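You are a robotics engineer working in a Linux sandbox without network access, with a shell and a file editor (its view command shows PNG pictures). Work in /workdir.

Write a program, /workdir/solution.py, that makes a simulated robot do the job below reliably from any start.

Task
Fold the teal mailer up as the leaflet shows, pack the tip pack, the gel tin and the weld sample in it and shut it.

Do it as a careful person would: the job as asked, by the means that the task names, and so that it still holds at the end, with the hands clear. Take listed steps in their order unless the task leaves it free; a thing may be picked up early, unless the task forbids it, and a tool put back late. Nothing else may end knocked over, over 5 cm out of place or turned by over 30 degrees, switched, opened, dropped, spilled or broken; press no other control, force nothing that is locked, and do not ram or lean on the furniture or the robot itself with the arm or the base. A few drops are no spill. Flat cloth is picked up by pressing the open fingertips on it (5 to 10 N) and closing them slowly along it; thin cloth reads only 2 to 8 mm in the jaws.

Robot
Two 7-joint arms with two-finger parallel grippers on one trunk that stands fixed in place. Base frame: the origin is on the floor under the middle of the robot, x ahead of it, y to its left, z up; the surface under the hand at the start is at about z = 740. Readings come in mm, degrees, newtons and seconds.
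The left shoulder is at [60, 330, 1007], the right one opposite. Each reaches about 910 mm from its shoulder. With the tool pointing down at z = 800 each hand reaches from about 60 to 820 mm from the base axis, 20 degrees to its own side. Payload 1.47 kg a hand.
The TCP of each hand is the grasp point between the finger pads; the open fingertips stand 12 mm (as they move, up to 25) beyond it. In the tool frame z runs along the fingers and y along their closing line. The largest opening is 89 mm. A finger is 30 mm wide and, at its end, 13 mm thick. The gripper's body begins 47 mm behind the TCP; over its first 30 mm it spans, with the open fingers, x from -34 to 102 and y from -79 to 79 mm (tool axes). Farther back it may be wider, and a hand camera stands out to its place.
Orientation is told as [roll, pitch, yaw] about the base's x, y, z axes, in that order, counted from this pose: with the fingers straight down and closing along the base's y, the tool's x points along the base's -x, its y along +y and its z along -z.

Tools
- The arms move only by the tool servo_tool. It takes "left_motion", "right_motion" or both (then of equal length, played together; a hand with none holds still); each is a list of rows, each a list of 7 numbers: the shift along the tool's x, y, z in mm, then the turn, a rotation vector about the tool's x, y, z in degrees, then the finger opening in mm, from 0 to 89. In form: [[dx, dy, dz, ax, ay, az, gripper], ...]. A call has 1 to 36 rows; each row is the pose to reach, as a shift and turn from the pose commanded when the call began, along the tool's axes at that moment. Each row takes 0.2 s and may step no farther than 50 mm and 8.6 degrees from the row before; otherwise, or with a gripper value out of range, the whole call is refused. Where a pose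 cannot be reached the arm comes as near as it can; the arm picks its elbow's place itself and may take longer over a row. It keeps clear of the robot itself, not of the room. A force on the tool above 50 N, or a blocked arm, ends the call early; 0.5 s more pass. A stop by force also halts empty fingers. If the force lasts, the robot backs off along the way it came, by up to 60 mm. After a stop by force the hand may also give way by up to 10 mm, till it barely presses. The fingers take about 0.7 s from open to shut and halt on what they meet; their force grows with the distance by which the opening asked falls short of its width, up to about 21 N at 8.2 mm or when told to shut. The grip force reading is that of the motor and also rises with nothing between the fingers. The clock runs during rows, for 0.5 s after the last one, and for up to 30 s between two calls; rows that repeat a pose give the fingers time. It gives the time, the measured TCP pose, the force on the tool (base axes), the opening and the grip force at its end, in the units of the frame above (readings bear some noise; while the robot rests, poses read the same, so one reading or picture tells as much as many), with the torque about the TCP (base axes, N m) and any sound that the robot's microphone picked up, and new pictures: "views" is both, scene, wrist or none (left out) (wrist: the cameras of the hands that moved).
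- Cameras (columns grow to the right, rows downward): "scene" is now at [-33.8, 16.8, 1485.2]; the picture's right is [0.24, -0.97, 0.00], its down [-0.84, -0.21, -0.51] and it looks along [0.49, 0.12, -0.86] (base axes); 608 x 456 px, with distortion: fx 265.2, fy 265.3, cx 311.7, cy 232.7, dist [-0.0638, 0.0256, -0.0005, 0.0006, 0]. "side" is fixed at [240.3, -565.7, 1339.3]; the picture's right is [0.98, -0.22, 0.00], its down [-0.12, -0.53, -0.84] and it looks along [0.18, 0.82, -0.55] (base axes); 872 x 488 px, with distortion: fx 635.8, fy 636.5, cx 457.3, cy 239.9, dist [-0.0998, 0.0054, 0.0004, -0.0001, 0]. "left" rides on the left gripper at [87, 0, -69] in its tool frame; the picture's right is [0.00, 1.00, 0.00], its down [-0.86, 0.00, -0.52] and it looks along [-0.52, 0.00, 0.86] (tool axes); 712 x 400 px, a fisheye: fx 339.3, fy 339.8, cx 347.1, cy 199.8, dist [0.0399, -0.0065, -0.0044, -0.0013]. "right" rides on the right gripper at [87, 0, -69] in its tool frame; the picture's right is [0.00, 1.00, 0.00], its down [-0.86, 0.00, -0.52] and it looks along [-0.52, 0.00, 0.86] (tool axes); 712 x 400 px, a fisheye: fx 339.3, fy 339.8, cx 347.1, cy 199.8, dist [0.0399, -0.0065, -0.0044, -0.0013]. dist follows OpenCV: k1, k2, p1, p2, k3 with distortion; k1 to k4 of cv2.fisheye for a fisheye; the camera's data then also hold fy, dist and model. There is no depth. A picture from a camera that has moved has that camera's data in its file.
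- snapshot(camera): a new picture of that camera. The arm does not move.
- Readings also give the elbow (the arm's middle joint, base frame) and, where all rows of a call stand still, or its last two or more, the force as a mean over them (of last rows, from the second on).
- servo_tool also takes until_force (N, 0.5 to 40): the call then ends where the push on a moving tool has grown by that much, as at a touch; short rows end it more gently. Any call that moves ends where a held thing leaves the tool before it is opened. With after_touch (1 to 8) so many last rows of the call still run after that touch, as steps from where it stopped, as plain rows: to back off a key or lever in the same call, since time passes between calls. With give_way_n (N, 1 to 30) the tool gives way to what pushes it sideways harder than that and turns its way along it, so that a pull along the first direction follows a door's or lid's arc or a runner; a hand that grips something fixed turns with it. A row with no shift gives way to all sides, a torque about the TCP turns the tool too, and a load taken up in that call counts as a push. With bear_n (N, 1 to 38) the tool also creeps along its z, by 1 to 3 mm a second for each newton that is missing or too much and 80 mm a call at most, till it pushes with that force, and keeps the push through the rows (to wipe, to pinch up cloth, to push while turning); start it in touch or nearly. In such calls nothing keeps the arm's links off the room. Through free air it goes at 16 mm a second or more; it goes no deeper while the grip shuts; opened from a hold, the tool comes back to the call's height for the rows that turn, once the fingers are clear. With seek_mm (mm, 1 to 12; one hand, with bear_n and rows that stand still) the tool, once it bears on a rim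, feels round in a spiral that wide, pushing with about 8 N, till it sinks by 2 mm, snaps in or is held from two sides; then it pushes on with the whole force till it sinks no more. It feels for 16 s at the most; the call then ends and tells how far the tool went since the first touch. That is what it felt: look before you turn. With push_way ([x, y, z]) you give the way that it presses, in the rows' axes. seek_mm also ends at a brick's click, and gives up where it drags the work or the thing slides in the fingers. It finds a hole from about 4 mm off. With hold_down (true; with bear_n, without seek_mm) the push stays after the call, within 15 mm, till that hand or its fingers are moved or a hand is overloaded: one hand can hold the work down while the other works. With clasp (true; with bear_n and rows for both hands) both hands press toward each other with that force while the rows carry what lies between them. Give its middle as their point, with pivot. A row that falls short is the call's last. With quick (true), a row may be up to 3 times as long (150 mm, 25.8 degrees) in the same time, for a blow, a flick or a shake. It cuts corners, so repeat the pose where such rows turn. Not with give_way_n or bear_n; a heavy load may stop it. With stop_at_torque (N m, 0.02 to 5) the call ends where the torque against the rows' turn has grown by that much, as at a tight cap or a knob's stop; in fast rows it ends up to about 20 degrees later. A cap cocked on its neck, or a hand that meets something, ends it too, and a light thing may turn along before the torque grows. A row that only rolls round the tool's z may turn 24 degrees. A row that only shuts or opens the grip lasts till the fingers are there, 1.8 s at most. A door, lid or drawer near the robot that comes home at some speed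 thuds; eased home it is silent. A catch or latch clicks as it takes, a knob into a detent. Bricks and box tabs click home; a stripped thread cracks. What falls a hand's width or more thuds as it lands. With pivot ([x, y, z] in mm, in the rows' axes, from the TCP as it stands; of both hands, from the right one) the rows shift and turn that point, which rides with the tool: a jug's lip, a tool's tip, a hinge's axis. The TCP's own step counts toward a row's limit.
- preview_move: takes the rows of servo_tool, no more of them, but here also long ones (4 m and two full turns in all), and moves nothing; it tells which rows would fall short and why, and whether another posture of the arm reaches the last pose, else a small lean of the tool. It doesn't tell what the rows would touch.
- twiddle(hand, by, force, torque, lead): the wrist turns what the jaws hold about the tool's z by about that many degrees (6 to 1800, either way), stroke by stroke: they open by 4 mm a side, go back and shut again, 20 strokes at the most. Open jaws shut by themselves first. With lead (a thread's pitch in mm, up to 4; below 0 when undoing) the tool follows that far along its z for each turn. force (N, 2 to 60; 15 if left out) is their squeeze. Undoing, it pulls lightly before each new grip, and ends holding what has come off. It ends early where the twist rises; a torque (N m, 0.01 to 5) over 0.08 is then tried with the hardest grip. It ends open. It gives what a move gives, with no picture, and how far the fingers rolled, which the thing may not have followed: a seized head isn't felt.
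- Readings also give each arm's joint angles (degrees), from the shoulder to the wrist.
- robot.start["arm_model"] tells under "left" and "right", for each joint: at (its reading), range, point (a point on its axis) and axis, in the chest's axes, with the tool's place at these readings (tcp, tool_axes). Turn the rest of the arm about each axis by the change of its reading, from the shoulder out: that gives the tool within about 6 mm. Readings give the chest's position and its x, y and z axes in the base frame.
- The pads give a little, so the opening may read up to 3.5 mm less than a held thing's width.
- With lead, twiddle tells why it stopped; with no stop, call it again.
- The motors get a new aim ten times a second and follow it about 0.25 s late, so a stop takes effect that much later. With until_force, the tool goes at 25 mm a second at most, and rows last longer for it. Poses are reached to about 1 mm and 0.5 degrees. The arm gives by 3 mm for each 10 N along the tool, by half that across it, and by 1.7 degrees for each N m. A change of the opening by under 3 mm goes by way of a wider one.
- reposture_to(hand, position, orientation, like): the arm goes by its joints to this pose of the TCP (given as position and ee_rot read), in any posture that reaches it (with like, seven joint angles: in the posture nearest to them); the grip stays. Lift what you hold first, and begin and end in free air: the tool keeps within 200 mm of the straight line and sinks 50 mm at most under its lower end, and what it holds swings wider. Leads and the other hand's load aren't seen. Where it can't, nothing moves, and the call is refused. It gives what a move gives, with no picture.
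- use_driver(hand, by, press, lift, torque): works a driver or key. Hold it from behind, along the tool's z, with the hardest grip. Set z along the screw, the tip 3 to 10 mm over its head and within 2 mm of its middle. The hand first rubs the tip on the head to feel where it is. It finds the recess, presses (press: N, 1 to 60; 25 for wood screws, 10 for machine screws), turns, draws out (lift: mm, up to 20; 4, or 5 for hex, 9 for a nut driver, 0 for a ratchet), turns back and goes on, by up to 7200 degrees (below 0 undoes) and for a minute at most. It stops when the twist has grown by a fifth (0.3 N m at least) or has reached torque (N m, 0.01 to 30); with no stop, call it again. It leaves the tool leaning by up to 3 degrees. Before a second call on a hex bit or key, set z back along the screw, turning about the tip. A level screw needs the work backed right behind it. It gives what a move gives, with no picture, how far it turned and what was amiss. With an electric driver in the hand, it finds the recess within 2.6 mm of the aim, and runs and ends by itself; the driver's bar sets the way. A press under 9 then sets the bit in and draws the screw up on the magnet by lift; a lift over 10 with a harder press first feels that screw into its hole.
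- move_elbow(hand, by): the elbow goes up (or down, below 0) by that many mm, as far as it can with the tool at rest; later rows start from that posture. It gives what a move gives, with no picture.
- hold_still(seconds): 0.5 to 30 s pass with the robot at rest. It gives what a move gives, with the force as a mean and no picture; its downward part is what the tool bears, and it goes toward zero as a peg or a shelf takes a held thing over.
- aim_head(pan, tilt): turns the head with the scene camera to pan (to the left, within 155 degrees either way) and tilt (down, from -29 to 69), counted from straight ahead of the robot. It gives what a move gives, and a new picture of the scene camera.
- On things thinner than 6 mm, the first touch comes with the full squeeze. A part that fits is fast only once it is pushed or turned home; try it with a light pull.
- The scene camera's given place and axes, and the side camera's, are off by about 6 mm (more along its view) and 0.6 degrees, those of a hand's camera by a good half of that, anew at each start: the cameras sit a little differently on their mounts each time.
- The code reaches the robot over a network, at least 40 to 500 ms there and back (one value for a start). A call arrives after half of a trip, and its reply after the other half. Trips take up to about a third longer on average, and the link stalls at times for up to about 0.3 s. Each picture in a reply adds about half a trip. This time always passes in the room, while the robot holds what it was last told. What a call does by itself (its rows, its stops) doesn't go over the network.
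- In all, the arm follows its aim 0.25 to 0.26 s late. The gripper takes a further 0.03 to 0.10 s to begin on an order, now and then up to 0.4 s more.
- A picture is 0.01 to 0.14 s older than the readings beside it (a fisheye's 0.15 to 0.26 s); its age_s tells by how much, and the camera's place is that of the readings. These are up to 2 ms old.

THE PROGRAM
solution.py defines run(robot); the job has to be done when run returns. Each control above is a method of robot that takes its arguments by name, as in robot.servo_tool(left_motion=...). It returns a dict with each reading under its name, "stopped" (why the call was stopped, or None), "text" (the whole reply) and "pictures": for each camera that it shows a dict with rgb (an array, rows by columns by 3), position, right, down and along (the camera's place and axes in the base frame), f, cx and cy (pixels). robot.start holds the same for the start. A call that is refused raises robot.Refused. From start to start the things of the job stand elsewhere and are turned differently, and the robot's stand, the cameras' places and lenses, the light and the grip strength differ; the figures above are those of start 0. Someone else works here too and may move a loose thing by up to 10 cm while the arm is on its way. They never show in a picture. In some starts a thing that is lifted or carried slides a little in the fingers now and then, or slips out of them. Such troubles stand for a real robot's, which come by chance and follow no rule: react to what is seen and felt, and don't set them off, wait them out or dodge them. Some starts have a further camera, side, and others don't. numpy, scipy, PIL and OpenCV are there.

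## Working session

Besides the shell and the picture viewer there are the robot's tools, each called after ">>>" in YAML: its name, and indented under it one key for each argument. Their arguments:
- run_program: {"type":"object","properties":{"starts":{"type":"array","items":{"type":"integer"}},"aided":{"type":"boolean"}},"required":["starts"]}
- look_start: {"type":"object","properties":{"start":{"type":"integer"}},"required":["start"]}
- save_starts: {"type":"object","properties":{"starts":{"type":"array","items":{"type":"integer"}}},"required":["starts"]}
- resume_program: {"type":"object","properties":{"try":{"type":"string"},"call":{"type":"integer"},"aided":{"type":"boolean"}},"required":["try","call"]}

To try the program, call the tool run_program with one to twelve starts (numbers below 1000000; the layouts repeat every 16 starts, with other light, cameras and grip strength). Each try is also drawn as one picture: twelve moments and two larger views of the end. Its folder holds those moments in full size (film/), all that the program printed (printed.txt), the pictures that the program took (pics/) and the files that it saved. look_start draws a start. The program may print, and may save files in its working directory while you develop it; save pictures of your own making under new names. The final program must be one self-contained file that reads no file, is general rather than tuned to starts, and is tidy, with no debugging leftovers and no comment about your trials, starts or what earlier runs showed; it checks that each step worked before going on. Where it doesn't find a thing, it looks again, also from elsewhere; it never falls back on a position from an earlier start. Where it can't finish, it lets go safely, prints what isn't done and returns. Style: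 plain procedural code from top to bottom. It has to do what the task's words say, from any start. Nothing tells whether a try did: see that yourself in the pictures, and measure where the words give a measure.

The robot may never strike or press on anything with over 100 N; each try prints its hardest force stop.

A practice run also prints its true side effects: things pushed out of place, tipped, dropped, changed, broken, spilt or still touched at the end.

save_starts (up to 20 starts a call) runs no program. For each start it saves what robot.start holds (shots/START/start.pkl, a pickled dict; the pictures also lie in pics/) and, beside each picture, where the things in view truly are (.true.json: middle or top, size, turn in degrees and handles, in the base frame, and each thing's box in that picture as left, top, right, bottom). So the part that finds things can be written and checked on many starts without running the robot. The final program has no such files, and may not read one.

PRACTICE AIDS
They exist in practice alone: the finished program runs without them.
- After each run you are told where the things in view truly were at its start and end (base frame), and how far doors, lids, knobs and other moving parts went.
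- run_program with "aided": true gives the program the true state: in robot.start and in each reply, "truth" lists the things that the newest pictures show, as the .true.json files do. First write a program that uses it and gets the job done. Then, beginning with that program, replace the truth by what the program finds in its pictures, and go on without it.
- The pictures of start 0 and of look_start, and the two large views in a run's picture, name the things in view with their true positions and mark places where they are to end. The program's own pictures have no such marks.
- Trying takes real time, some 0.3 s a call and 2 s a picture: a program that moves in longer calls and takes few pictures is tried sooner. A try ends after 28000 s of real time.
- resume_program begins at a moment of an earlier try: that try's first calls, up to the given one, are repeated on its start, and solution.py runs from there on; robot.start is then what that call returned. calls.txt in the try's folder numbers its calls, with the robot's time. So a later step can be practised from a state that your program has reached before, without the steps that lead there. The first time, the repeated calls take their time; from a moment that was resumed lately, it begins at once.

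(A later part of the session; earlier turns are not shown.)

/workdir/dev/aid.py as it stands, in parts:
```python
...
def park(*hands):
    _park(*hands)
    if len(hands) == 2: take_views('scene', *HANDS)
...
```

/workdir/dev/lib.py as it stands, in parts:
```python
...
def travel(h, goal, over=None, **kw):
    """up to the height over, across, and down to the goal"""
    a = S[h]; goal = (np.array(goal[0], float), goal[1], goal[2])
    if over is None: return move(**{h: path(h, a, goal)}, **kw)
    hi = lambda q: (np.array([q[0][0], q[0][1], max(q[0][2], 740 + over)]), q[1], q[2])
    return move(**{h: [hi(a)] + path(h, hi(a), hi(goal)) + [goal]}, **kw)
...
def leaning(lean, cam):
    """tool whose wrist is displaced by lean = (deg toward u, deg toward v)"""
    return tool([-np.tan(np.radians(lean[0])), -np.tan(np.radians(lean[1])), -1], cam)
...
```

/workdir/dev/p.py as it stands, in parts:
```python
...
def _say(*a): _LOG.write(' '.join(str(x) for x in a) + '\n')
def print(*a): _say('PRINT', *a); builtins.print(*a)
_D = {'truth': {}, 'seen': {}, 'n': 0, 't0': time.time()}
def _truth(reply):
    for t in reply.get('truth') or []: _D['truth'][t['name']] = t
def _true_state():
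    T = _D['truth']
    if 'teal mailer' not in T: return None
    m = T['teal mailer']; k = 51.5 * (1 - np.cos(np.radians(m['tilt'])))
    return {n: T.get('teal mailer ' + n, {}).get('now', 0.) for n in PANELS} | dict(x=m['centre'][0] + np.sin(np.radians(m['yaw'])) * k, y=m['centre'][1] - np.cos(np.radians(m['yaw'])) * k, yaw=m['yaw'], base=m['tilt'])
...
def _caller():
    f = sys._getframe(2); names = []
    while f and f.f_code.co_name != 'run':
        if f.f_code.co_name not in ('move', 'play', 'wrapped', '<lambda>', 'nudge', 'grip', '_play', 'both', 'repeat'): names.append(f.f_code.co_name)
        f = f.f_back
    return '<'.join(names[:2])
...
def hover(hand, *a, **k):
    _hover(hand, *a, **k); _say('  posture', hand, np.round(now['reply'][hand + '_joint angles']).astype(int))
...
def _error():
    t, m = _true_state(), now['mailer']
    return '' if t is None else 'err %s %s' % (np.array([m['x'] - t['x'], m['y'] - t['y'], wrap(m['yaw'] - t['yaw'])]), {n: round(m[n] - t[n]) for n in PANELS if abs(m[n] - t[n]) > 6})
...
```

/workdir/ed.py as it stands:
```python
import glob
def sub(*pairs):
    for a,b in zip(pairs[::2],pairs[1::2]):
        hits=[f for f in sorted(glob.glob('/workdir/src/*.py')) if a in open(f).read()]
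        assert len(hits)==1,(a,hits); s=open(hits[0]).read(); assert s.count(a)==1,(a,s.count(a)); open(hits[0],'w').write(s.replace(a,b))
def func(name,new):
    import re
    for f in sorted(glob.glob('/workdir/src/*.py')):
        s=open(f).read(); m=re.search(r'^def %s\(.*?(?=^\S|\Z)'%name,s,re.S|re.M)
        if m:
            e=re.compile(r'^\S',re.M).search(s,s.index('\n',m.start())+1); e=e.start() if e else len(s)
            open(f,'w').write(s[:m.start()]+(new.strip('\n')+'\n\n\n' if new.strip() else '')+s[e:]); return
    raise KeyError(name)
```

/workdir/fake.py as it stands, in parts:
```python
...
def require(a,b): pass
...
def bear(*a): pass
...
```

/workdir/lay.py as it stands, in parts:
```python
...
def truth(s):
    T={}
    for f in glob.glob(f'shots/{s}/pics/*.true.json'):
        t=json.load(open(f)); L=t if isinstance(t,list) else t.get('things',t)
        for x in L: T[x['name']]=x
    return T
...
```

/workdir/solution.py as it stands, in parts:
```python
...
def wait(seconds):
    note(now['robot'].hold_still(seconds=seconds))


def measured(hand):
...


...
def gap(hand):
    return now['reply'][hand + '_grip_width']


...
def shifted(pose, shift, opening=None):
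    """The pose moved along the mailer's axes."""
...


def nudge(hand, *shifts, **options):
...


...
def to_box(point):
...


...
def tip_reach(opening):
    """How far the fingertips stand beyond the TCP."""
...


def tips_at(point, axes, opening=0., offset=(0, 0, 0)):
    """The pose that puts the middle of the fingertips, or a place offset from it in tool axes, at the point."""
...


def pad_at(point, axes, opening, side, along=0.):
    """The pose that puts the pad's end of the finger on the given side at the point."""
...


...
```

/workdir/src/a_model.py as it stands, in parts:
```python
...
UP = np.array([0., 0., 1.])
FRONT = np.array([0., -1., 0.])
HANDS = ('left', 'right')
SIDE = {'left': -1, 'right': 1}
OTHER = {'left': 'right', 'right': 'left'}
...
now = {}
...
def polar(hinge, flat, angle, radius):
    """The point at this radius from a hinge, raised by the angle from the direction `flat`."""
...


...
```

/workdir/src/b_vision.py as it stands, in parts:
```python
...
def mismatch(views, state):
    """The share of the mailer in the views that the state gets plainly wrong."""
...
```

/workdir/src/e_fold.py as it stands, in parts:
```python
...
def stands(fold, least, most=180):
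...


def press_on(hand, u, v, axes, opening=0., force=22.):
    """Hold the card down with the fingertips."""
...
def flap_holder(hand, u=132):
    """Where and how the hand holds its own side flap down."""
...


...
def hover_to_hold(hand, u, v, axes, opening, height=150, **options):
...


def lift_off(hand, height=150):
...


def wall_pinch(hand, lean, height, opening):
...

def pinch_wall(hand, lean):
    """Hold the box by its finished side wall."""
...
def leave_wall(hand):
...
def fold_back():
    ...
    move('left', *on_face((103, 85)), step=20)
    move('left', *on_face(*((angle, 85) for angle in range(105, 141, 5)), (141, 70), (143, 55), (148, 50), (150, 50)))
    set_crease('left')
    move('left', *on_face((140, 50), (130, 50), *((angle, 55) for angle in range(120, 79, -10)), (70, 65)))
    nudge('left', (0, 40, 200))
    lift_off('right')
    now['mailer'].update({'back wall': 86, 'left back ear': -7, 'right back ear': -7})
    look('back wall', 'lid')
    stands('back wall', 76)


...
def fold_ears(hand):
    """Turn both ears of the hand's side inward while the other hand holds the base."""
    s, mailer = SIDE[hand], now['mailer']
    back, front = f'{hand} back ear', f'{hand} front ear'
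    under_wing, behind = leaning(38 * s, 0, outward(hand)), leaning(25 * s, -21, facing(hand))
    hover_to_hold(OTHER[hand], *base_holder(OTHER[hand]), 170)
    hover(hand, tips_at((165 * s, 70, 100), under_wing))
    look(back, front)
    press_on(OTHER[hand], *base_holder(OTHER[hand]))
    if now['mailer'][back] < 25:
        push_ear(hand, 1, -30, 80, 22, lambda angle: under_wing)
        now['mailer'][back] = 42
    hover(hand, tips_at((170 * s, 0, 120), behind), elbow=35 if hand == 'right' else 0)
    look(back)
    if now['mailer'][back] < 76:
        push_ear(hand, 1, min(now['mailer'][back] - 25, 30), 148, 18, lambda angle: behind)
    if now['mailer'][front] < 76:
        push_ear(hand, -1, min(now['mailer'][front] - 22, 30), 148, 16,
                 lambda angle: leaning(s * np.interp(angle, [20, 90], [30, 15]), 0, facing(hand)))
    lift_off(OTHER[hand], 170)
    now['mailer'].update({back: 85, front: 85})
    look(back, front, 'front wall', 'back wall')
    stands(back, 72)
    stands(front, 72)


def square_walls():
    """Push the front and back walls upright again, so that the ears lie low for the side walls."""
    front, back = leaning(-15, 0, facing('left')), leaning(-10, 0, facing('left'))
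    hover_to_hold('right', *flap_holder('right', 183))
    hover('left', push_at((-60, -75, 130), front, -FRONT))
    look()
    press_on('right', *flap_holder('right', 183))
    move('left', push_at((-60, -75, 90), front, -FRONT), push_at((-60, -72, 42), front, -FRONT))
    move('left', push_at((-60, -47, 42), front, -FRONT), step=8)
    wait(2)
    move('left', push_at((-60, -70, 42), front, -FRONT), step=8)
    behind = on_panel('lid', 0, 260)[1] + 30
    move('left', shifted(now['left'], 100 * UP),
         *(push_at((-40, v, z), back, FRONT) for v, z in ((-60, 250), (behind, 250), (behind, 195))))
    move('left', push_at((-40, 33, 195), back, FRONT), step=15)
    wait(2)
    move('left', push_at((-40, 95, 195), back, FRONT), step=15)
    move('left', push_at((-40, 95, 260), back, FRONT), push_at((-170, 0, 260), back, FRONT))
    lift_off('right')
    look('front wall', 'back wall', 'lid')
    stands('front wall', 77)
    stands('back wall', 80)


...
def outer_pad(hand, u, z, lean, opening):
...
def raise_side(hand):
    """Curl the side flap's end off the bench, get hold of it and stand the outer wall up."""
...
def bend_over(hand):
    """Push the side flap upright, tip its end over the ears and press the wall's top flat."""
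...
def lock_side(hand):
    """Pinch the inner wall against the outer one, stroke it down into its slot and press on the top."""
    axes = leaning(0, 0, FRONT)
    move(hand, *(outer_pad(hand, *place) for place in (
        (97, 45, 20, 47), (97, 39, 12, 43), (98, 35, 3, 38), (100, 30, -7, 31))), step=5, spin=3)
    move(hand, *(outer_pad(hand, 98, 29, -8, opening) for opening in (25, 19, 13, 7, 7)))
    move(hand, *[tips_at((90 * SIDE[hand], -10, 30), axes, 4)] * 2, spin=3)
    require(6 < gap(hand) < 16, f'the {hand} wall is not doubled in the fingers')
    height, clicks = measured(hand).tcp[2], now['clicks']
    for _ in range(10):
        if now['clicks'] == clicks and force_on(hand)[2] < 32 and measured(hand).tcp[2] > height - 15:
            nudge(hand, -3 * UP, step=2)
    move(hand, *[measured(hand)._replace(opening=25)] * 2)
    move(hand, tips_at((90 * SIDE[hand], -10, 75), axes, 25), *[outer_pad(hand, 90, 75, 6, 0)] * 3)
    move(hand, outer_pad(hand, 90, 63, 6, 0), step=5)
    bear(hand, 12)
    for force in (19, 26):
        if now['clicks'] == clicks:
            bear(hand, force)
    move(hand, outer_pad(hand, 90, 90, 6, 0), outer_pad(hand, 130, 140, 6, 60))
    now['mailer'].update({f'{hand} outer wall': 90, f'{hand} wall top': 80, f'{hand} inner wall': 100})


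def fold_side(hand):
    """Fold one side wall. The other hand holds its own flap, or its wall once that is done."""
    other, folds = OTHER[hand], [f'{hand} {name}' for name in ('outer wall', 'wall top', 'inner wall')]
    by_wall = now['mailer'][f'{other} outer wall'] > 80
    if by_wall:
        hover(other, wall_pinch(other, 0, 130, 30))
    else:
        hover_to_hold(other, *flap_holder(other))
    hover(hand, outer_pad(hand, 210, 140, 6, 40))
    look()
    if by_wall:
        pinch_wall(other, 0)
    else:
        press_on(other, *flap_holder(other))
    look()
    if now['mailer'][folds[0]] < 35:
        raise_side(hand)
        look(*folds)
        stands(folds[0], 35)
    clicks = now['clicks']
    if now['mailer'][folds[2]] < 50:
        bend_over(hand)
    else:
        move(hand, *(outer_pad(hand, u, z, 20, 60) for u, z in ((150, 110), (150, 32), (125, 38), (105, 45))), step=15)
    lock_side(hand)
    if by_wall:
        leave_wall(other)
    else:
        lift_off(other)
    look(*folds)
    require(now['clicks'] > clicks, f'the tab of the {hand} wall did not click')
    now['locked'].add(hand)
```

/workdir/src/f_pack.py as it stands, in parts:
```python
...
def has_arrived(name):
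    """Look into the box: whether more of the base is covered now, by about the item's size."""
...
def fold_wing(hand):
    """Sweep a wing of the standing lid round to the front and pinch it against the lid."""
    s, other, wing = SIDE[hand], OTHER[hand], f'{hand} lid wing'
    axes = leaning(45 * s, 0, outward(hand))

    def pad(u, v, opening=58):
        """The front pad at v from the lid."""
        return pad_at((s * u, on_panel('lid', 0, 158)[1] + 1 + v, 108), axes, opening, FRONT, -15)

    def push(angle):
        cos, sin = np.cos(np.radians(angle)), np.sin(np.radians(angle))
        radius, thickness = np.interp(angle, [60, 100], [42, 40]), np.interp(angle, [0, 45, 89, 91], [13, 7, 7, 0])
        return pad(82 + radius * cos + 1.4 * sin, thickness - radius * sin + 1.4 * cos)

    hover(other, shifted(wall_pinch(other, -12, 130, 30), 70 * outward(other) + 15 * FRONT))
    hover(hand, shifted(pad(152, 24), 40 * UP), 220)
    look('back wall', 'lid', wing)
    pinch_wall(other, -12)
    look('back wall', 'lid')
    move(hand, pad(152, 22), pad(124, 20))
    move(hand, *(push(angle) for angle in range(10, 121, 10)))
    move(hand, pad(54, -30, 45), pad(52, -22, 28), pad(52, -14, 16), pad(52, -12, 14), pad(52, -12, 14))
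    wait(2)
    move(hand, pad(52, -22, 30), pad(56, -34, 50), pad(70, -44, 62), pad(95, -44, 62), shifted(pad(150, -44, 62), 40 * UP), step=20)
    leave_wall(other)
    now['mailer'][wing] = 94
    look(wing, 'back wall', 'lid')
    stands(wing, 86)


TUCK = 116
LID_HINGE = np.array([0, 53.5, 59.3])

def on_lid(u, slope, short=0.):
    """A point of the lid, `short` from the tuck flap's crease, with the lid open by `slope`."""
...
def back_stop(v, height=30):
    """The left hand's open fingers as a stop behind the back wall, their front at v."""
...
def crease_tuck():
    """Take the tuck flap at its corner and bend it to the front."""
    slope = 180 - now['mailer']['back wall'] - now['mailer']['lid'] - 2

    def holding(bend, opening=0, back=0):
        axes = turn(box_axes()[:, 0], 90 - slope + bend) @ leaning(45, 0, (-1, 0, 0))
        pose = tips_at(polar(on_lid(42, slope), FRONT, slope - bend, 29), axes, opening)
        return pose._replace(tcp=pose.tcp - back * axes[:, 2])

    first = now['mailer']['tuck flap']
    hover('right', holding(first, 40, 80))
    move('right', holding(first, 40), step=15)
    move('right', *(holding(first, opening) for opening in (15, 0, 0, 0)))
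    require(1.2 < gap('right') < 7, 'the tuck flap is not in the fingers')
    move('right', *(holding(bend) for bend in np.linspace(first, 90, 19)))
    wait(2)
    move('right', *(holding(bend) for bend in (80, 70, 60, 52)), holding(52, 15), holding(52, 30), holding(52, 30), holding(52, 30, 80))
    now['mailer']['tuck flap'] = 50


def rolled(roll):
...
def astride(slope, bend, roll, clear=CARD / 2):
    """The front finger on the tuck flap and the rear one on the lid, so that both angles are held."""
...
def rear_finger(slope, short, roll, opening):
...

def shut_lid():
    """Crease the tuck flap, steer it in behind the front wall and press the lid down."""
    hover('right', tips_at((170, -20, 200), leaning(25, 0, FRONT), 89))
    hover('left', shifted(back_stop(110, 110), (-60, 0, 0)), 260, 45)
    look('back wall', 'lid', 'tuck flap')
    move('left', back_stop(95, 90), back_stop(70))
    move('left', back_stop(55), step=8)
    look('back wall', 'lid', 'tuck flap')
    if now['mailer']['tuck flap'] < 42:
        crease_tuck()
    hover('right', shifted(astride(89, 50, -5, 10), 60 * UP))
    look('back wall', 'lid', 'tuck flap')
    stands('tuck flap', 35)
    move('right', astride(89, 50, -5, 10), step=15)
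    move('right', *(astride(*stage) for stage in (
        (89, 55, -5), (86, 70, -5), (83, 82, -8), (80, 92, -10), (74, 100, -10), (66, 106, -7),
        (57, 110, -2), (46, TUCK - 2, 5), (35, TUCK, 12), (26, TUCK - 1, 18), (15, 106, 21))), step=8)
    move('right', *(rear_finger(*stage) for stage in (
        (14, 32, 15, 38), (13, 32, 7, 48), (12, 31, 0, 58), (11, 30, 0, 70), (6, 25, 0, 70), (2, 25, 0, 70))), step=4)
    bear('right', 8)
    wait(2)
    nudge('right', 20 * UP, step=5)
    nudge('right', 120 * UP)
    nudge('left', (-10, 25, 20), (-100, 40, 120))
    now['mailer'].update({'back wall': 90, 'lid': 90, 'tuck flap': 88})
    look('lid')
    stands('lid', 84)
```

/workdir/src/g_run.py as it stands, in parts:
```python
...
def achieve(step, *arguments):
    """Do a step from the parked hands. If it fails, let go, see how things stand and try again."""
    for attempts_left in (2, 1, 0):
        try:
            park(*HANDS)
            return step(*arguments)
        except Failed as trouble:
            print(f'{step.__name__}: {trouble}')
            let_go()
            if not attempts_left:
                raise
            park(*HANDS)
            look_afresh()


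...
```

```bash
cd /workdir; cat > t1.py <<'E'
from ed import *
sub("""    height, clicks = measured(hand).tcp[2], now['clicks']
    for _ in range(10):
        if now['clicks'] == clicks and force_on""","""    height = measured(hand).tcp[2]
    for _ in range(10):
        if not now['clicks'] and force_on""",
"stroke it down into its slot and press on the top.","and stroke it down into its slot.","Pinch the inner wall against the outer one, and","Pinch the inner wall against the outer one and",
"""    move(hand, tips_at((90 * SIDE[hand], -10, 75), axes, 25), *[outer_pad(hand, 90, 75, 6, 0)] * 3)
    move(hand, outer_pad(hand, 90, 63, 6, 0), step=5)
    bear(hand, 12)
    for force in (19, 26):
        if now['clicks'] == clicks:
            bear(hand, force)
    move(hand, outer_pad(hand, 90, 90, 6, 0), outer_pad(hand, 130, 140, 6, 60))
    now['mailer'].update({f'{hand} outer wall': 90, f'{hand} wall top': 80, f'{hand} inner wall': 100})
""","""    move(hand, tips_at((90 * SIDE[hand], -10, 75), axes, 25))
    now['mailer'].update({f'{hand} outer wall': 90, f'{hand} wall top': 80, f'{hand} inner wall': 100})


def press_top(hand):
    \"\"\"Press on the doubled wall, harder and harder till its tab clicks home.\"\"\"
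    move(hand, *[outer_pad(hand, 90, 75, 6, 0)] * 3)
    require(gap(hand) < 4 or now['clicks'], f'the {hand} wall has sprung open')
    move(hand, outer_pad(hand, 90, 63, 6, 0), step=5)
    bear(hand, 12)
    for force in (19, 26, 32):
        if not now['clicks']:
            bear(hand, force)
    move(hand, outer_pad(hand, 90, 90, 6, 0), outer_pad(hand, 130, 140, 6, 60))
""")
func('fold_side','''
def fold_side(hand):
    """Fold one side wall. The other hand holds its own flap, or its wall once that is done."""
    other, outer, inner = OTHER[hand], f'{hand} outer wall', f'{hand} inner wall'
    if other in now['locked']:
        hover(other, wall_pinch(other, 0, 130, 30))
    else:
        hover_to_hold(other, *flap_holder(other))
    hover(hand, outer_pad(hand, 210, 140, 6, 40))
    look()
    if other in now['locked']:
        pinch_wall(other, 0)
    else:
        press_on(other, *flap_holder(other))
    look()
    if now['mailer'][outer] < 28:
        raise_side(hand)
        look(outer)
        stands(outer, 28)
    if now['mailer'][inner] < 45:
        bend_over(hand)
        lock_side(hand)
    elif now['mailer'][outer] < 80:
        move(hand, *(outer_pad(hand, u, z, 20, 60) for u, z in ((150, 110), (150, 32), (125, 38), (105, 45))), step=15)
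        lock_side(hand)
    press_top(hand)
    if other in now['locked']:
        leave_wall(other)
    else:
        lift_off(other)
    look(outer)
    stands(outer, 75)
    require(now['clicks'], f'the tab of the {hand} wall did not click')
    now['locked'].add(hand)
''')
sub("stands(back, 72)","stands(back, 68)","stands(front, 72)","stands(front, 70)","stands('front wall', 77)","stands('front wall', 76)","stands('back wall', 80)","stands('back wall', 78)","stands('back wall', 76)","stands('back wall', 74)","stands(wing, 86)","stands(wing, 80)",
"""    for attempts_left in (2, 1, 0):
""","""    now['clicks'] = 0
    for attempts_left in (3, 2, 1, 0):
""","TUCK = 116\n","TUCK = [116]\n")
func('shut_lid','''
def edge_finger(slope, bend):
    """The front finger's pad against the tuck flap's free edge."""
    return pad_at(polar(on_lid(15, slope), FRONT, slope - bend, 51) - 10 * UP, rolled(5), 89, FRONT, -15)


def lid_slope():
    return 180 - now['mailer']['back wall'] - now['mailer']['lid']


def bend_tuck_in(tuck):
    """Bring the lid to half open with its tuck flap bent well in, whether it stands or has sunk."""
    folds = ('back wall', 'lid', 'tuck flap')
    if lid_slope() > 72:
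        hover('right', shifted(astride(89, 50, -5, 10), 60 * UP))
        look(*folds)
        stands('tuck flap', 35)
        move('right', astride(89, 50, -5, 10), step=15)
        move('right', *(astride(*stage) for stage in (
            (89, 55, -5), (86, 70, -5), (83, 82, -8), (80, 92, -10), (74, 100, -10), (66, 106, -7), (57, 110, -2))), step=8)
    else:
        hover('right', shifted(edge_finger(lid_slope(), now['mailer']['tuck flap']), (0, -15, 70)))
        look(*folds)
        first = (lid_slope(), now['mailer']['tuck flap'])
        move('right', *(shifted(edge_finger(*first), (0, -15, z)) for z in (40, 0)), step=15)
        move('right', *(edge_finger(*stage) for stage in np.linspace(first, (46, tuck - 2), 8)), step=8)
    move('right', astride(46, tuck - 2, 5), step=8)


def shut_lid():
    """Crease the tuck flap, steer it in behind the front wall and press the lid down."""
    tuck = TUCK.pop(0) if TUCK else 118
    hover('right', tips_at((170, -20, 200), leaning(25, 0, FRONT), 89))
    hover('left', shifted(back_stop(110, 110), (-60, 0, 0)), 260, 45)
    look('back wall', 'lid', 'tuck flap')
    move('left', back_stop(95, 90), back_stop(70))
    move('left', back_stop(55), step=8)
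    look('back wall', 'lid', 'tuck flap')
    if now['mailer']['tuck flap'] < 30 and lid_slope() > 72:
        crease_tuck()
    if lid_slope() > 18:
        bend_tuck_in(tuck)
        move('right', astride(35, tuck, 12), astride(26, tuck - 1, 18), astride(15, 106, 21), step=8)
        move('right', *(rear_finger(*stage) for stage in ((14, 32, 15, 38), (13, 32, 7, 48), (12, 31, 0, 58))), step=4)
    else:
        hover('right', shifted(rear_finger(11, 30, 0, 70), 30 * UP))
    move('right', *(rear_finger(slope, short, 0, 70) for slope, short in ((11, 30), (6, 25), (2, 25))), step=4)
    bear('right', 8)
    wait(2)
    pressed_to = to_box(measured('right').tcp)[2] - tip_reach(70)
    nudge('right', 20 * UP, step=5)
    nudge('right', 120 * UP)
    nudge('left', (-10, 25, 20), (-100, 40, 120))
    now['mailer'].update({'back wall': 90, 'lid': 90, 'tuck flap': 88} if pressed_to < 65 else {'back wall': 90, 'lid': 50, 'tuck flap': 45})
    wait(3)
    look('lid')
    stands('lid', 78)
    require(pressed_to < 66, 'the lid does not go down')
''')
sub("slope = 180 - now['mailer']['back wall'] - now['mailer']['lid'] - 2","slope = lid_slope() - 2")
import lay
C={k:[lay.truth(k)[n]['centre'][:2] for n in ('teal mailer',)][0] for k in range(16)}
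print(C)
open('dev/var.py','w').write('''
_run0 = run
def run(robot):
    _truth(robot.start); c = _D['truth']['teal mailer']['centre'][:2]; C = %r
    k = min(C, key=lambda k: np.hypot(C[k][0] - c[0], C[k][1] - c[1])); TUCK[:] = [(113, 117, 120, 98)[k %% 4]]; _say('LAYOUT', k, TUCK); _run0(robot)
_move = move
def move(hand, *poses, **o):
    if sys._getframe(1).f_code.co_name in ('shut_lid', 'bend_tuck_in') and hand == 'right':
        for p in poses: _move(hand, p, **o)
    else: return _move(hand, *poses, **o)
'''%C)
s=open('dev/p.py').read()
s+='''
_locate = locate
def locate(views, folds=(), *a):
    t0 = time.time()
    try: _locate(views, folds, *a)
    finally: _say('  look', _caller(), _error(), 'mis %.2f' % mismatch(views, now['mailer']), {f: round(now['mailer'][f]) for f in folds[:4]}, '%.0fs' % (time.time() - t0))
_look = look
def look(*folds): _D['args'] = folds; _look(*folds)
_find = find_item
def find_item(name, *a):
    p = _find(name, *a); t = _D['truth'].get(name); _say('  item', name, p, t and (t['centre'], t['yaw'], t['tilt'])); return p
'''
open('dev/p.py','w').write(s)
E
python3 t1.py; sed -n 50,80p fake.py
```

```text
{0: [403.0, 233.0], 1: [438.0, 93.0], 2: [339.0, 164.0], 3: [418.0, 141.0], 4: [413.0, 117.0], 5: [478.0, 233.0], 6: [356.0, 191.0], 7: [548.0, 218.0], 8: [325.0, 281.0], 9: [339.0, 279.0], 10: [325.0, 155.0], 11: [367.0, 165.0], 12: [402.0, 185.0], 13: [322.0, 253.0], 14: [436.0, 188.0], 15: [353.0, 271.0]}
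            if i%3==0 or i==n-1:
                a,b=(spheres(h,s.q[h],s.g[h]) for h in HANDS); D=np.linalg.norm(a[:,None,:3]-b[None,:,:3],axis=2)-a[:,None,3]-b[None,:,3]
                if D.min()<8: s.flag('ARMS','',D.min(),tuple(int(x) for x in np.unravel_index(D.argmin(),D.shape)))
                if 'torch' in now:
                    m=(a[:,2]-a[:,3]<860)&(abs(a[:,0]-400)<110+a[:,3])&(np.arange(len(a))>6); 
                    if m.any() and (a[m,1]+a[m,3]).max()-now['mailer']['y']>296: s.flag('far left','',now['mailer']['y']-(a[m,1]+a[m,3]).max(),'')
        s.t+=n*.2+.7; return s.reply()
    def reposture_to(s,hand,position,orientation,like):
        s.q[hand]=np.array(like); s.cmd[hand]=(np.array(position),Rotation.from_euler('xyz',orientation,degrees=True).as_matrix()@FINGERS_DOWN); s.solve(hand,*s.cmd[hand]); s.t+=3; return s.reply()
    def hold_still(s,seconds): s.t+=seconds; return s.reply()
def require(a,b): pass
def look(*a): now['clicks']+=1
def bear(*a): pass
def take_views(*a): return []
def survey(): now['mailer']=dict.fromkeys(PANELS,0.)|dict(x=X,y=Y,yaw=bearing([X,Y,0]-shoulder('left'))-92); now['torch']=1; park(*HANDS)
def place_blank(): now['work place']={k:now['mailer'][k] for k in POSE}
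def find_item(n,v): t=lay.truth(K)[n]; return np.array([*t['centre'][:2],t['yaw']])
_c=catch_edge
def catch_edge(hand,edge,away,axes,opening,force): move(hand,pad_at(edge+8*away+50*UP,axes,opening,away),pad_at(edge+8*away,axes,opening,away),pad_at(edge,axes,opening,away)); return edge
for a in sys.argv[1:]:
    K,X,Y=map(int,a.split(',')); r=Robot(K); now.clear(); run(r); print(a,'t',round(r.t))
    for k,v in r.bad.items(): print('  ',*k[1:],v[0],*v[1])
```

```bash
cd /workdir; python3 - <<'E'
s=open('fake.py').read()
s=s.replace("def find_item(n,v):","def locate(*a): pass\ndef has_arrived(n): travel('right', tips_at((0, -20, 130), leaning(10, -10, FRONT), 89)); move('right', tips_at((250, -20, 130), leaning(10, -10, FRONT), 89)); return True\n_sl=shut_lid\ndef shut_lid(): _sl(); park(*HANDS); now['mailer'].update({'lid':50,'tuck flap':45}); _sl()\ndef find_item(n,*v):").replace("def look(*a): now['clicks']+=1","def look(*a): pass")
open('fake.py','w').write(s)
E
time python3 fake.py 15,415,270 4,385,215 2>&1 | cut -c1-150
```

```text
The mailer is folded, packed and shut.
15,415,270 t 840
   ARMS  0 raise_front:845 (31, 47)
   far left  -299 raise_side:1006<fold_side:1077 
   lim left 0 lock_side:1036<fold_side:1082 [  7.  -1.  -9. 152. -10.  29. 175.]
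   REACH left -5 lock_side:1038<fold_side:1082 [-20.  -1.  18. 152. -15.  28. 175.]
   ARMS  2 shut_lid:1354<shut_lid:69 (31, 46)
The mailer is folded, packed and shut.
4,385,215 t 841
   ARMS  0 raise_front:845 (31, 47)
   lim right 1 hover:543<fold_ears:946 [-93.  32. 145. 147. -17.  23. 174.]
   lim left 0 lock_side:1036<fold_side:1082 [-18.  -4.  26. 155. -11.  27. 175.]
   ARMS  2 shut_lid:1354<shut_lid:69 (31, 46)
real	0m45.513s
user	0m44.921s
sys	0m0.253s
```

```bash
cd /workdir; ./mk p.py var.py; cp -r src keep/src_065
```

```text
(no output)
```

>>> run_program:
  starts: [80,81,82,83,84,85,86,89,90,91,92,94]
  aided: true

```text
start 80: the program ran to its end; ended at 1183 s after 718 calls; force stops 0; side effects: none; picture: runs/065_start80/film.png
truly, at the start (base frame, mm): teal mailer middle [403.0, 233.0, 741.0], turned -86.0 degrees; tip pack middle [325.0, -50.0, 748.0], turned 165.0 degrees; teal mailer inside top [407.0, 234.0, 743.0], turned -86.0 degrees; gel tin middle [529.0, 3.0, 749.0], turned -124.0 degrees; weld sample middle [588.0, -79.0, 749.0], turned 147.0 degrees; teal mailer left back ear middle [474.0, 351.0, 741.0], turned to 0.0 degrees (shut 90.0, open 0.0); teal mailer back wall middle [483.0, 239.0, 741.0], turned to -0.0 degrees (shut 90.0, open 0.0); teal mailer left outer wall middle [394.0, 356.0, 741.0], turned to -0.0 degrees (shut 90.0, open 0.0); teal mailer left wall top middle [392.0, 388.0, 741.0], turned to -0.0 degrees (shut 90.0, open 0.0); teal mailer left lid wing middle [555.0, 348.0, 741.0], turned to 0.0 degrees (shut 90.0, open 0.0); teal mailer lid middle [562.0, 245.0, 741.0], turned to -0.0 degrees (shut 90.0, open 0.0); teal mailer left inner wall middle [389.0, 419.0, 741.0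], turned to -0.0 degrees (shut 90.0, open 0.0); teal mailer left front ear middle [316.0, 340.0, 741.0], turned to -0.0 degrees (shut 90.0, open 0.0); teal mailer front wall middle [323.0, 228.0, 741.0], turned to 0.0 degrees (shut 90.0, open 0.0); teal mailer right back ear middle [490.0, 127.0, 741.0], turned to 0.0 degrees (shut 90.0, open 0.0); teal mailer right outer wall middle [412.0, 111.0, 741.0], turned to -0.0 degrees (shut 90.0, open 0.0)
truly, at the end (base frame, mm): teal mailer middle [385.0, 255.0, 741.0], turned -109.0 degrees; tip pack middle [399.0, 297.0, 751.0], turned 160.0 degrees; teal mailer inside top [388.0, 254.0, 743.0], turned -109.0 degrees; gel tin middle [375.0, 216.0, 752.0], turned -87.0 degrees; weld sample middle [388.0, 257.0, 752.0], turned 161.0 degrees; teal mailer left wall top middle [414.0, 340.0, 800.0], turned to 77.0 degrees (shut 90.0, open 0.0); teal mailer left front ear middle [384.0, 351.0, 772.0], turned to 89.4 degrees (shut 90.0, open 0.0); teal mailer left lid wing middle [413.0, 332.0, 776.0], turned to 89.5 degrees (shut 90.0, open 0.0); teal mailer left outer wall middle [415.0, 343.0, 771.0], turned to 89.7 degrees (shut 90.0, open 0.0); teal mailer left inner wall middle [413.0, 337.0, 773.0], turned to 102.1 degrees (shut 90.0, open 0.0); practice torch middle [417.0, 670.0, 801.0], turned -90.0 degrees; teal mailer left back ear middle [441.0, 331.0, 769.0], turned to 89.5 degrees (shut 90.0, open 0.0); teal mailer lid middle [385.0, 255.0, 797.0], turned to 91.3 degrees (shut 90.0, open 0.0); teal mailer front wall middle [333.0, 273.0, 770.0], turned to 82.8 degrees (shut 90.0, open 0.0); teal mailer tuck flap middle [338.0, 271.0, 769.0], turned to 88.0 degrees (shut 90.0, open 0.0); teal mailer back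 wall middle [433.0, 238.0, 771.0], turned to 91.3 degrees (shut 90.0, open 0.0)
truly, parts that move: teal mailer left back ear turns from 90 (shut) to 0 (open) degrees: 0 at the start, -22 to 145.2 on the way, 89.5 at the end; teal mailer back wall turns from 90 (shut) to 0 (open) degrees: -0 at the start, -0 to 146 on the way, 91.3 at the end; teal mailer left outer wall turns from 90 (shut) to 0 (open) degrees: -0 at the start, -0.1 to 90.5 on the way, 89.7 at the end; teal mailer left wall top turns from 90 (shut) to 0 (open) degrees: -0 at the start, -2.7 to 87.1 on the way, 77 at the end; teal mailer left lid wing turns from 90 (shut) to 0 (open) degrees: 0 at the start, 0 to 158.9 on the way, 89.5 at the end; teal mailer lid turns from 90 (shut) to 0 (open) degrees: -0 at the start, -3.1 to 91.3 on the way, 91.3 at the end; teal mailer left inner wall turns from 90 (shut) to 0 (open) degrees: -0 at the start, -2 to 114.8 on the way, 102.1 at the end; teal mailer left front ear turns from 90 (shut) to 0 (open) degrees: -0 at the start, -28.5 to 150 on the way, 89.4 at the end
The mailer is folded, packed and shut.

start 81: the program ran to its end; ended at 1345 s after 810 calls; force stops 0; side effects: none; picture: runs/065_start81/film.png
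truly, at the start (base frame, mm): teal mailer middle [438.0, 93.0, 741.0], turned -6.0 degrees; tip pack middle [375.0, -129.0, 748.0], turned 112.0 degrees; teal mailer inside top [438.0, 97.0, 743.0], turned -6.0 degrees; gel tin middle [412.0, -229.0, 749.0], turned -172.0 degrees; weld sample middle [469.0, -102.0, 749.0], turned 88.0 degrees; teal mailer back wall middle [446.0, 174.0, 741.0], turned to -0.0 degrees (shut 90.0, open 0.0); teal mailer lid middle [454.0, 252.0, 741.0], turned to -0.0 degrees (shut 90.0, open 0.0); teal mailer left back ear middle [334.0, 184.0, 741.0], turned to 0.0 degrees (shut 90.0, open 0.0); teal mailer left lid wing middle [352.0, 263.0, 741.0], turned to 0.0 degrees (shut 90.0, open 0.0); teal mailer right back ear middle [558.0, 161.0, 741.0], turned to 0.0 degrees (shut 90.0, open 0.0); teal mailer left outer wall middle [316.0, 106.0, 741.0], turned to -0.0 degrees (shut 90.0, open 0.0); teal mailer right lid wing middle [557.0, 242.0, 741.0], turned to 0.0 degrees (shut 90.0, open 0.0); teal mailer front wall middle [430.0, 14.0, 741.0], turned to 0.0 degrees (shut 90.0, open 0.0); teal mailer right outer wall middle [560.0, 81.0, 741.0], turned to -0.0 degrees (shut 90.0, open 0.0); teal mailer left wall top middle [284.0, 109.0, 741.0], turned to -0.0 degrees (shut 90.0, open 0.0); teal mailer tuck flap middle [462.0, 327.0, 741.0], turned to -0.0 degrees (shut 90.0, open 0.0)
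truly, at the end (base frame, mm): teal mailer middle [379.0, 255.0, 741.0], turned -108.0 degrees; tip pack middle [394.0, 298.0, 751.0], turned 161.0 degrees; teal mailer inside top [382.0, 254.0, 743.0], turned -108.0 degrees; gel tin middle [365.0, 215.0, 752.0], turned -116.0 degrees; weld sample middle [382.0, 258.0, 752.0], turned 162.0 degrees; practice torch middle [366.0, 570.0, 801.0], turned -90.0 degrees; teal mailer left wall top middle [406.0, 341.0, 800.0], turned to 75.4 degrees (shut 90.0, open 0.0); teal mailer left front ear middle [375.0, 351.0, 772.0], turned to 89.4 degrees (shut 90.0, open 0.0); teal mailer left lid wing middle [404.0, 333.0, 776.0], turned to 91.0 degrees (shut 90.0, open 0.0); teal mailer left outer wall middle [407.0, 344.0, 771.0], turned to 89.7 degrees (shut 90.0, open 0.0); teal mailer left inner wall middle [405.0, 338.0, 773.0], turned to 103.7 degrees (shut 90.0, open 0.0); teal mailer left back ear middle [433.0, 332.0, 769.0], turned to 89.5 degrees (shut 90.0, open 0.0); teal mailer lid middle [379.0, 255.0, 797.0], turned to 91.3 degrees (shut 90.0, open 0.0); teal mailer front wall middle [326.0, 272.0, 770.0], turned to 83.0 degrees (shut 90.0, open 0.0); teal mailer tuck flap middle [332.0, 270.0, 769.0], turned to 88.0 degrees (shut 90.0, open 0.0); teal mailer back wall middle [427.0, 240.0, 771.0], turned to 91.3 degrees (shut 90.0, open 0.0)
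truly, parts that move: teal mailer back wall turns from 90 (shut) to 0 (open) degrees: -0 at the start, -0 to 146.8 on the way, 91.3 at the end; teal mailer lid turns from 90 (shut) to 0 (open) degrees: -0 at the start, -2.9 to 91.3 on the way, 91.3 at the end; teal mailer left back ear turns from 90 (shut) to 0 (open) degrees: 0 at the start, -24.5 to 142.2 on the way, 89.5 at the end; teal mailer left lid wing turns from 90 (shut) to 0 (open) degrees: 0 at the start, 0 to 161.3 on the way, 91 at the end; teal mailer right back ear turns from 90 (shut) to 0 (open) degrees: 0 at the start, -24.5 to 147.3 on the way, 89.5 at the end; teal mailer left outer wall turns from 90 (shut) to 0 (open) degrees: -0 at the start, -0.1 to 90.6 on the way, 89.7 at the end; teal mailer right lid wing turns from 90 (shut) to 0 (open) degrees: 0 at the start, 0 to 165.5 on the way, 93.1 at the end; teal mailer front wall turns from 90 (shut) to 0 (open) degrees: 0 at the start, 0 to 150.7 on the way, 83 at the end
The mailer is folded, packed and shut.

start 82: the program ran to its end; ended at 1237 s after 748 calls; force stops 0; side effects: none; picture: runs/065_start82/film.png
truly, at the start (base frame, mm): teal mailer middle [339.0, 164.0, 741.0], turned -103.0 degrees; tip pack middle [440.0, -152.0, 748.0], turned 7.0 degrees; teal mailer inside top [343.0, 163.0, 743.0], turned -103.0 degrees; gel tin middle [531.0, -38.0, 749.0], turned 91.0 degrees; weld sample middle [264.0, -149.0, 749.0], turned 100.0 degrees; teal mailer back wall middle [418.0, 146.0, 741.0], turned to -0.0 degrees (shut 90.0, open 0.0); teal mailer lid middle [495.0, 129.0, 741.0], turned to -0.0 degrees (shut 90.0, open 0.0); teal mailer left back ear middle [441.0, 256.0, 741.0], turned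 to 0.0 degrees (shut 90.0, open 0.0); teal mailer left lid wing middle [518.0, 229.0, 741.0], turned to 0.0 degrees (shut 90.0, open 0.0); teal mailer left outer wall middle [366.0, 283.0, 741.0], turned to -0.0 degrees (shut 90.0, open 0.0); teal mailer right back ear middle [392.0, 37.0, 741.0], turned to 0.0 degrees (shut 90.0, open 0.0); teal mailer left wall top middle [373.0, 315.0, 741.0], turned to -0.0 degrees (shut 90.0, open 0.0); teal mailer tuck flap middle [568.0, 112.0, 741.0], turned to -0.0 degrees (shut 90.0, open 0.0); teal mailer right lid wing middle [472.0, 28.0, 741.0], turned to 0.0 degrees (shut 90.0, open 0.0); teal mailer front wall middle [261.0, 181.0, 741.0], turned to 0.0 degrees (shut 90.0, open 0.0); teal mailer right outer wall middle [312.0, 44.0, 741.0], turned to -0.0 degrees (shut 90.0, open 0.0)
truly, at the end (base frame, mm): teal mailer middle [380.0, 249.0, 741.0], turned -108.0 degrees; tip pack middle [394.0, 294.0, 751.0], turned 162.0 degrees; teal mailer inside top [384.0, 248.0, 743.0], turned -108.0 degrees; gel tin middle [365.0, 206.0, 752.0], turned 135.0 degrees; weld sample middle [383.0, 251.0, 752.0], turned 162.0 degrees; teal mailer left wall top middle [408.0, 335.0, 800.0], turned to 75.7 degrees (shut 90.0, open 0.0); practice torch middle [366.0, 620.0, 801.0], turned -90.0 degrees; teal mailer left lid wing middle [406.0, 327.0, 776.0], turned to 89.8 degrees (shut 90.0, open 0.0); teal mailer left front ear middle [379.0, 344.0, 769.0], turned to 89.5 degrees (shut 90.0, open 0.0); teal mailer left outer wall middle [409.0, 339.0, 771.0], turned to 89.7 degrees (shut 90.0, open 0.0); teal mailer left inner wall middle [406.0, 332.0, 773.0], turned to 103.4 degrees (shut 90.0, open 0.0); teal mailer left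 back ear middle [435.0, 327.0, 769.0], turned to 89.5 degrees (shut 90.0, open 0.0); teal mailer lid middle [381.0, 249.0, 797.0], turned to 91.3 degrees (shut 90.0, open 0.0); teal mailer front wall middle [331.0, 265.0, 770.0], turned to 89.0 degrees (shut 90.0, open 0.0); teal mailer tuck flap middle [334.0, 264.0, 769.0], turned to 88.2 degrees (shut 90.0, open 0.0); teal mailer back wall middle [429.0, 234.0, 771.0], turned to 91.3 degrees (shut 90.0, open 0.0)
truly, parts that move: teal mailer back wall turns from 90 (shut) to 0 (open) degrees: -0 at the start, -0 to 146.3 on the way, 91.3 at the end; teal mailer lid turns from 90 (shut) to 0 (open) degrees: -0 at the start, -1.5 to 91.3 on the way, 91.3 at the end; teal mailer left back ear turns from 90 (shut) to 0 (open) degrees: 0 at the start, -23.1 to 143.3 on the way, 89.5 at the end; teal mailer left lid wing turns from 90 (shut) to 0 (open) degrees: 0 at the start, 0 to 159.8 on the way, 89.8 at the end; teal mailer left outer wall turns from 90 (shut) to 0 (open) degrees: -0 at the start, -0.1 to 90.8 on the way, 89.7 at the end; teal mailer right back ear turns from 90 (shut) to 0 (open) degrees: 0 at the start, -23.1 to 146.9 on the way, 89.5 at the end; teal mailer left wall top turns from 90 (shut) to 0 (open) degrees: -0 at the start, -0 to 84.1 on the way, 75.7 at the end; teal mailer tuck flap turns from 90 (shut) to 0 (open) degrees: -0 at the start, -2.1 to 117.6 on the way, 88.2 at the end
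The mailer is folded, packed and shut.

start 83: the program ran to its end; ended at 1583 s after 923 calls; force stops 0; side effects: sample box on the floor; sb tips on the floor; sb gel on the floor; picture: runs/065_start83/film.png
truly, at the start (base frame, mm): teal mailer middle [418.0, 141.0, 741.0], turned -127.0 degrees; tip pack middle [567.0, -114.0, 748.0], turned -78.0 degrees; teal mailer inside top [422.0, 139.0, 743.0], turned -127.0 degrees; gel tin middle [341.0, -183.0, 749.0], turned 98.0 degrees; weld sample middle [468.0, -142.0, 749.0], turned -24.0 degrees; teal mailer left outer wall middle [493.0, 239.0, 741.0], turned to -0.0 degrees (shut 90.0, open 0.0); teal mailer left front ear middle [424.0, 279.0, 741.0], turned to -0.0 degrees (shut 90.0, open 0.0); teal mailer left wall top middle [513.0, 264.0, 741.0], turned to -0.0 degrees (shut 90.0, open 0.0); teal mailer left inner wall middle [532.0, 289.0, 741.0], turned to -0.0 degrees (shut 90.0, open 0.0); teal mailer left back ear middle [550.0, 183.0, 741.0], turned to 0.0 degrees (shut 90.0, open 0.0); teal mailer front wall middle [355.0, 190.0, 741.0], turned to 0.0 degrees (shut 90.0, open 0.0); teal mailer back wall middle [483.0, 92.0, 741.0], turned to -0.0 degrees (shut 90.0, open 0.0); teal mailer left lid wing middle [608.0, 126.0, 741.0], turned to 0.0 degrees (shut 90.0, open 0.0); teal mailer right lid wing middle [483.0, -38.0, 741.0], turned to 0.0 degrees (shut 90.0, open 0.0); teal mailer lid middle [545.0, 45.0, 741.0], turned to -0.0 degrees (shut 90.0, open 0.0); teal mailer right front ear middle [287.0, 100.0, 741.0], turned to -0.0 degrees (shut 90.0, open 0.0)
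truly, at the end (base frame, mm): teal mailer middle [67.0, 327.0, 97.0], turned 14.0 degrees; tip pack middle [199.0, 359.0, 11.0], turned -6.0 degrees; gel tin middle [140.0, 383.0, 16.0], turned 159.0 degrees; weld sample middle [106.0, 360.0, 20.0], turned -73.0 degrees; practice torch middle [466.0, 620.0, 801.0], turned -90.0 degrees
truly, parts that move: teal mailer left outer wall turns from 90 (shut) to 0 (open) degrees: -0 at the start, -0.1 to 90.7 on the way, 89.5 at the end; teal mailer left front ear turns from 90 (shut) to 0 (open) degrees: -0 at the start, -34.4 to 154.2 on the way, 89.4 at the end; teal mailer left wall top turns from 90 (shut) to 0 (open) degrees: -0 at the start, -0 to 89.6 on the way, 82.9 at the end; teal mailer left inner wall turns from 90 (shut) to 0 (open) degrees: -0 at the start, -7.3 to 110.4 on the way, 96.4 at the end; teal mailer left back ear turns from 90 (shut) to 0 (open) degrees: 0 at the start, -23.9 to 144.4 on the way, 89.6 at the end; teal mailer front wall turns from 90 (shut) to 0 (open) degrees: 0 at the start, 0 to 148.5 on the way, 87 at the end; teal mailer back wall turns from 90 (shut) to 0 (open) degrees: -0 at the start, -0 to 146.5 on the way, 82.4 at the end; teal mailer left lid wing turns from 90 (shut) to 0 (open) degrees: 0 at the start, 0 to 157.7 on the way, 89.1 at the end
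shut_lid: the lid stands at 51 degrees
shut_lid: the mailer has moved
shut_lid: the mailer has moved
shut_lid: the mailer does not look as it should
Not done: the mailer does not look as it should.

start 84: the program ran to its end; ended at 1357 s after 744 calls; force stops 0; side effects: none; picture: runs/065_start84/film.png
truly, at the start (base frame, mm): teal mailer middle [413.0, 117.0, 741.0], turned -61.0 degrees; tip pack middle [434.0, -178.0, 748.0], turned 100.0 degrees; teal mailer inside top [416.0, 119.0, 743.0], turned -61.0 degrees; gel tin middle [403.0, -300.0, 749.0], turned -118.0 degrees; weld sample middle [608.0, -246.0, 749.0], turned -131.0 degrees; teal mailer back wall middle [483.0, 157.0, 741.0], turned to -0.0 degrees (shut 90.0, open 0.0); teal mailer right outer wall middle [473.0, 10.0, 741.0], turned to -0.0 degrees (shut 90.0, open 0.0); teal mailer right back ear middle [537.0, 58.0, 741.0], turned to 0.0 degrees (shut 90.0, open 0.0); teal mailer front wall middle [343.0, 78.0, 741.0], turned to 0.0 degrees (shut 90.0, open 0.0); teal mailer right wall top middle [489.0, -18.0, 741.0], turned to -0.0 degrees (shut 90.0, open 0.0); teal mailer right front ear middle [399.0, -20.0, 741.0], turned to -0.0 degrees (shut 90.0, open 0.0); teal mailer lid middle [552.0, 196.0, 741.0], turned to -0.0 degrees (shut 90.0, open 0.0); teal mailer right inner wall middle [504.0, -45.0, 741.0], turned to -0.0 degrees (shut 90.0, open 0.0); teal mailer right lid wing middle [603.0, 106.0, 741.0], turned to 0.0 degrees (shut 90.0, open 0.0); teal mailer left back ear middle [426.0, 254.0, 741.0], turned to 0.0 degrees (shut 90.0, open 0.0); teal mailer left outer wall middle [353.0, 224.0, 741.0], turned to -0.0 degrees (shut 90.0, open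 0.0)
truly, at the end (base frame, mm): teal mailer middle [427.0, 203.0, 741.0], turned -111.0 degrees; tip pack middle [440.0, 243.0, 751.0], turned 158.0 degrees; teal mailer inside top [431.0, 202.0, 743.0], turned -111.0 degrees; gel tin middle [415.0, 164.0, 752.0], turned -54.0 degrees; weld sample middle [426.0, 205.0, 752.0], turned -21.0 degrees; teal mailer tuck flap middle [480.0, 183.0, 925.0], turned to 1.0 degrees (shut 90.0, open 0.0); teal mailer left lid wing middle [488.0, 267.0, 850.0], turned to 91.0 degrees (shut 90.0, open 0.0); teal mailer lid middle [479.0, 183.0, 849.0], turned to 0.5 degrees (shut 90.0, open 0.0); teal mailer right lid wing middle [429.0, 114.0, 850.0], turned to 89.6 degrees (shut 90.0, open 0.0); teal mailer right wall top middle [395.0, 119.0, 800.0], turned to 85.8 degrees (shut 90.0, open 0.0); teal mailer left wall top middle [460.0, 287.0, 800.0], turned to 79.8 degrees (shut 90.0, open 0.0); teal mailer left back ear middle [488.0, 277.0, 770.0], turned to 89.4 degrees (shut 90.0, open 0.0); teal mailer back wall middle [476.0, 184.0, 771.0], turned to 87.8 degrees (shut 90.0, open 0.0); teal mailer right outer wall middle [393.0, 116.0, 771.0], turned to 89.5 degrees (shut 90.0, open 0.0); teal mailer right front ear middle [365.0, 131.0, 771.0], turned to 89.4 degrees (shut 90.0, open 0.0); teal mailer left inner wall middle [458.0, 284.0, 773.0], turned to 99.4 degrees (shut 90.0, open 0.0)
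truly, parts that move: teal mailer back wall turns from 90 (shut) to 0 (open) degrees: -0 at the start, -0 to 145.3 on the way, 87.8 at the end; teal mailer right outer wall turns from 90 (shut) to 0 (open) degrees: -0 at the start, -0.1 to 90.5 on the way, 89.5 at the end; teal mailer right back ear turns from 90 (shut) to 0 (open) degrees: 0 at the start, -20.4 to 146.4 on the way, 89.4 at the end; teal mailer front wall turns from 90 (shut) to 0 (open) degrees: 0 at the start, 0 to 146.6 on the way, 84.4 at the end; teal mailer right wall top turns from 90 (shut) to 0 (open) degrees: -0 at the start, -0.5 to 93.8 on the way, 85.8 at the end; teal mailer right front ear turns from 90 (shut) to 0 (open) degrees: -0 at the start, -27.9 to 150.8 on the way, 89.4 at the end; teal mailer lid turns from 90 (shut) to 0 (open) degrees: -0 at the start, -2 to 12.8 on the way, 0.5 at the end; teal mailer right inner wall turns from 90 (shut) to 0 (open) degrees: -0 at the start, -7.8 to 114.7 on the way, 93.4 at the end
shut_lid: the left hand cannot reach its place
shut_lid: the left hand cannot reach its place
shut_lid: the left hand cannot reach its place
shut_lid: the left hand cannot reach its place
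Not done: the left hand cannot reach its place.

start 85: the program ran to its end; ended at 1308 s after 748 calls; force stops 0; side effects: none; picture: runs/065_start85/film.png
truly, at the start (base frame, mm): teal mailer middle [478.0, 233.0, 741.0], turned -108.0 degrees; tip pack middle [380.0, -85.0, 748.0], turned 45.0 degrees; teal mailer inside top [482.0, 232.0, 743.0], turned -108.0 degrees; gel tin middle [481.0, -25.0, 749.0], turned -89.0 degrees; weld sample middle [571.0, -96.0, 749.0], turned -123.0 degrees; teal mailer right inner wall middle [419.0, 56.0, 741.0], turned to -0.0 degrees (shut 90.0, open 0.0); teal mailer right wall top middle [429.0, 86.0, 741.0], turned to -0.0 degrees (shut 90.0, open 0.0); teal mailer front wall middle [402.0, 258.0, 741.0], turned to 0.0 degrees (shut 90.0, open 0.0); teal mailer right back ear middle [517.0, 101.0, 741.0], turned to 0.0 degrees (shut 90.0, open 0.0); teal mailer right outer wall middle [439.0, 117.0, 741.0], turned to -0.0 degrees (shut 90.0, open 0.0); teal mailer left front ear middle [438.0, 365.0, 741.0], turned to -0.0 degrees (shut 90.0, open 0.0); teal mailer right front ear middle [367.0, 152.0, 741.0], turned to -0.0 degrees (shut 90.0, open 0.0); teal mailer right lid wing middle [597.0, 85.0, 741.0], turned to 0.0 degrees (shut 90.0, open 0.0); teal mailer left outer wall middle [517.0, 349.0, 741.0], turned to -0.0 degrees (shut 90.0, open 0.0); teal mailer left wall top middle [527.0, 380.0, 741.0], turned to -0.0 degrees (shut 90.0, open 0.0); teal mailer back wall middle [554.0, 207.0, 741.0], turned to -0.0 degrees (shut 90.0, open 0.0)
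truly, at the end (base frame, mm): teal mailer middle [436.0, 249.0, 741.0], turned -108.0 degrees; tip pack middle [449.0, 290.0, 751.0], turned 161.0 degrees; teal mailer inside top [440.0, 248.0, 743.0], turned -108.0 degrees; gel tin middle [422.0, 213.0, 752.0], turned -52.0 degrees; weld sample middle [437.0, 253.0, 752.0], turned -18.0 degrees; teal mailer tuck flap middle [494.0, 231.0, 924.0], turned to 1.0 degrees (shut 90.0, open 0.0); teal mailer left lid wing middle [495.0, 316.0, 851.0], turned to 92.1 degrees (shut 90.0, open 0.0); teal mailer lid middle [490.0, 232.0, 849.0], turned to -0.9 degrees (shut 90.0, open 0.0); teal mailer right lid wing middle [445.0, 161.0, 851.0], turned to 92.4 degrees (shut 90.0, open 0.0); teal mailer right wall top middle [408.0, 164.0, 800.0], turned to 84.4 degrees (shut 90.0, open 0.0); teal mailer left wall top middle [464.0, 335.0, 800.0], turned to 78.8 degrees (shut 90.0, open 0.0); teal mailer left back ear middle [493.0, 326.0, 770.0], turned to 89.4 degrees (shut 90.0, open 0.0); teal mailer back wall middle [486.0, 233.0, 771.0], turned to 87.6 degrees (shut 90.0, open 0.0); teal mailer left inner wall middle [463.0, 332.0, 773.0], turned to 100.4 degrees (shut 90.0, open 0.0); teal mailer right outer wall middle [407.0, 160.0, 771.0], turned to 89.5 degrees (shut 90.0, open 0.0); teal mailer right front ear middle [379.0, 173.0, 771.0], turned to 89.4 degrees (shut 90.0, open 0.0)
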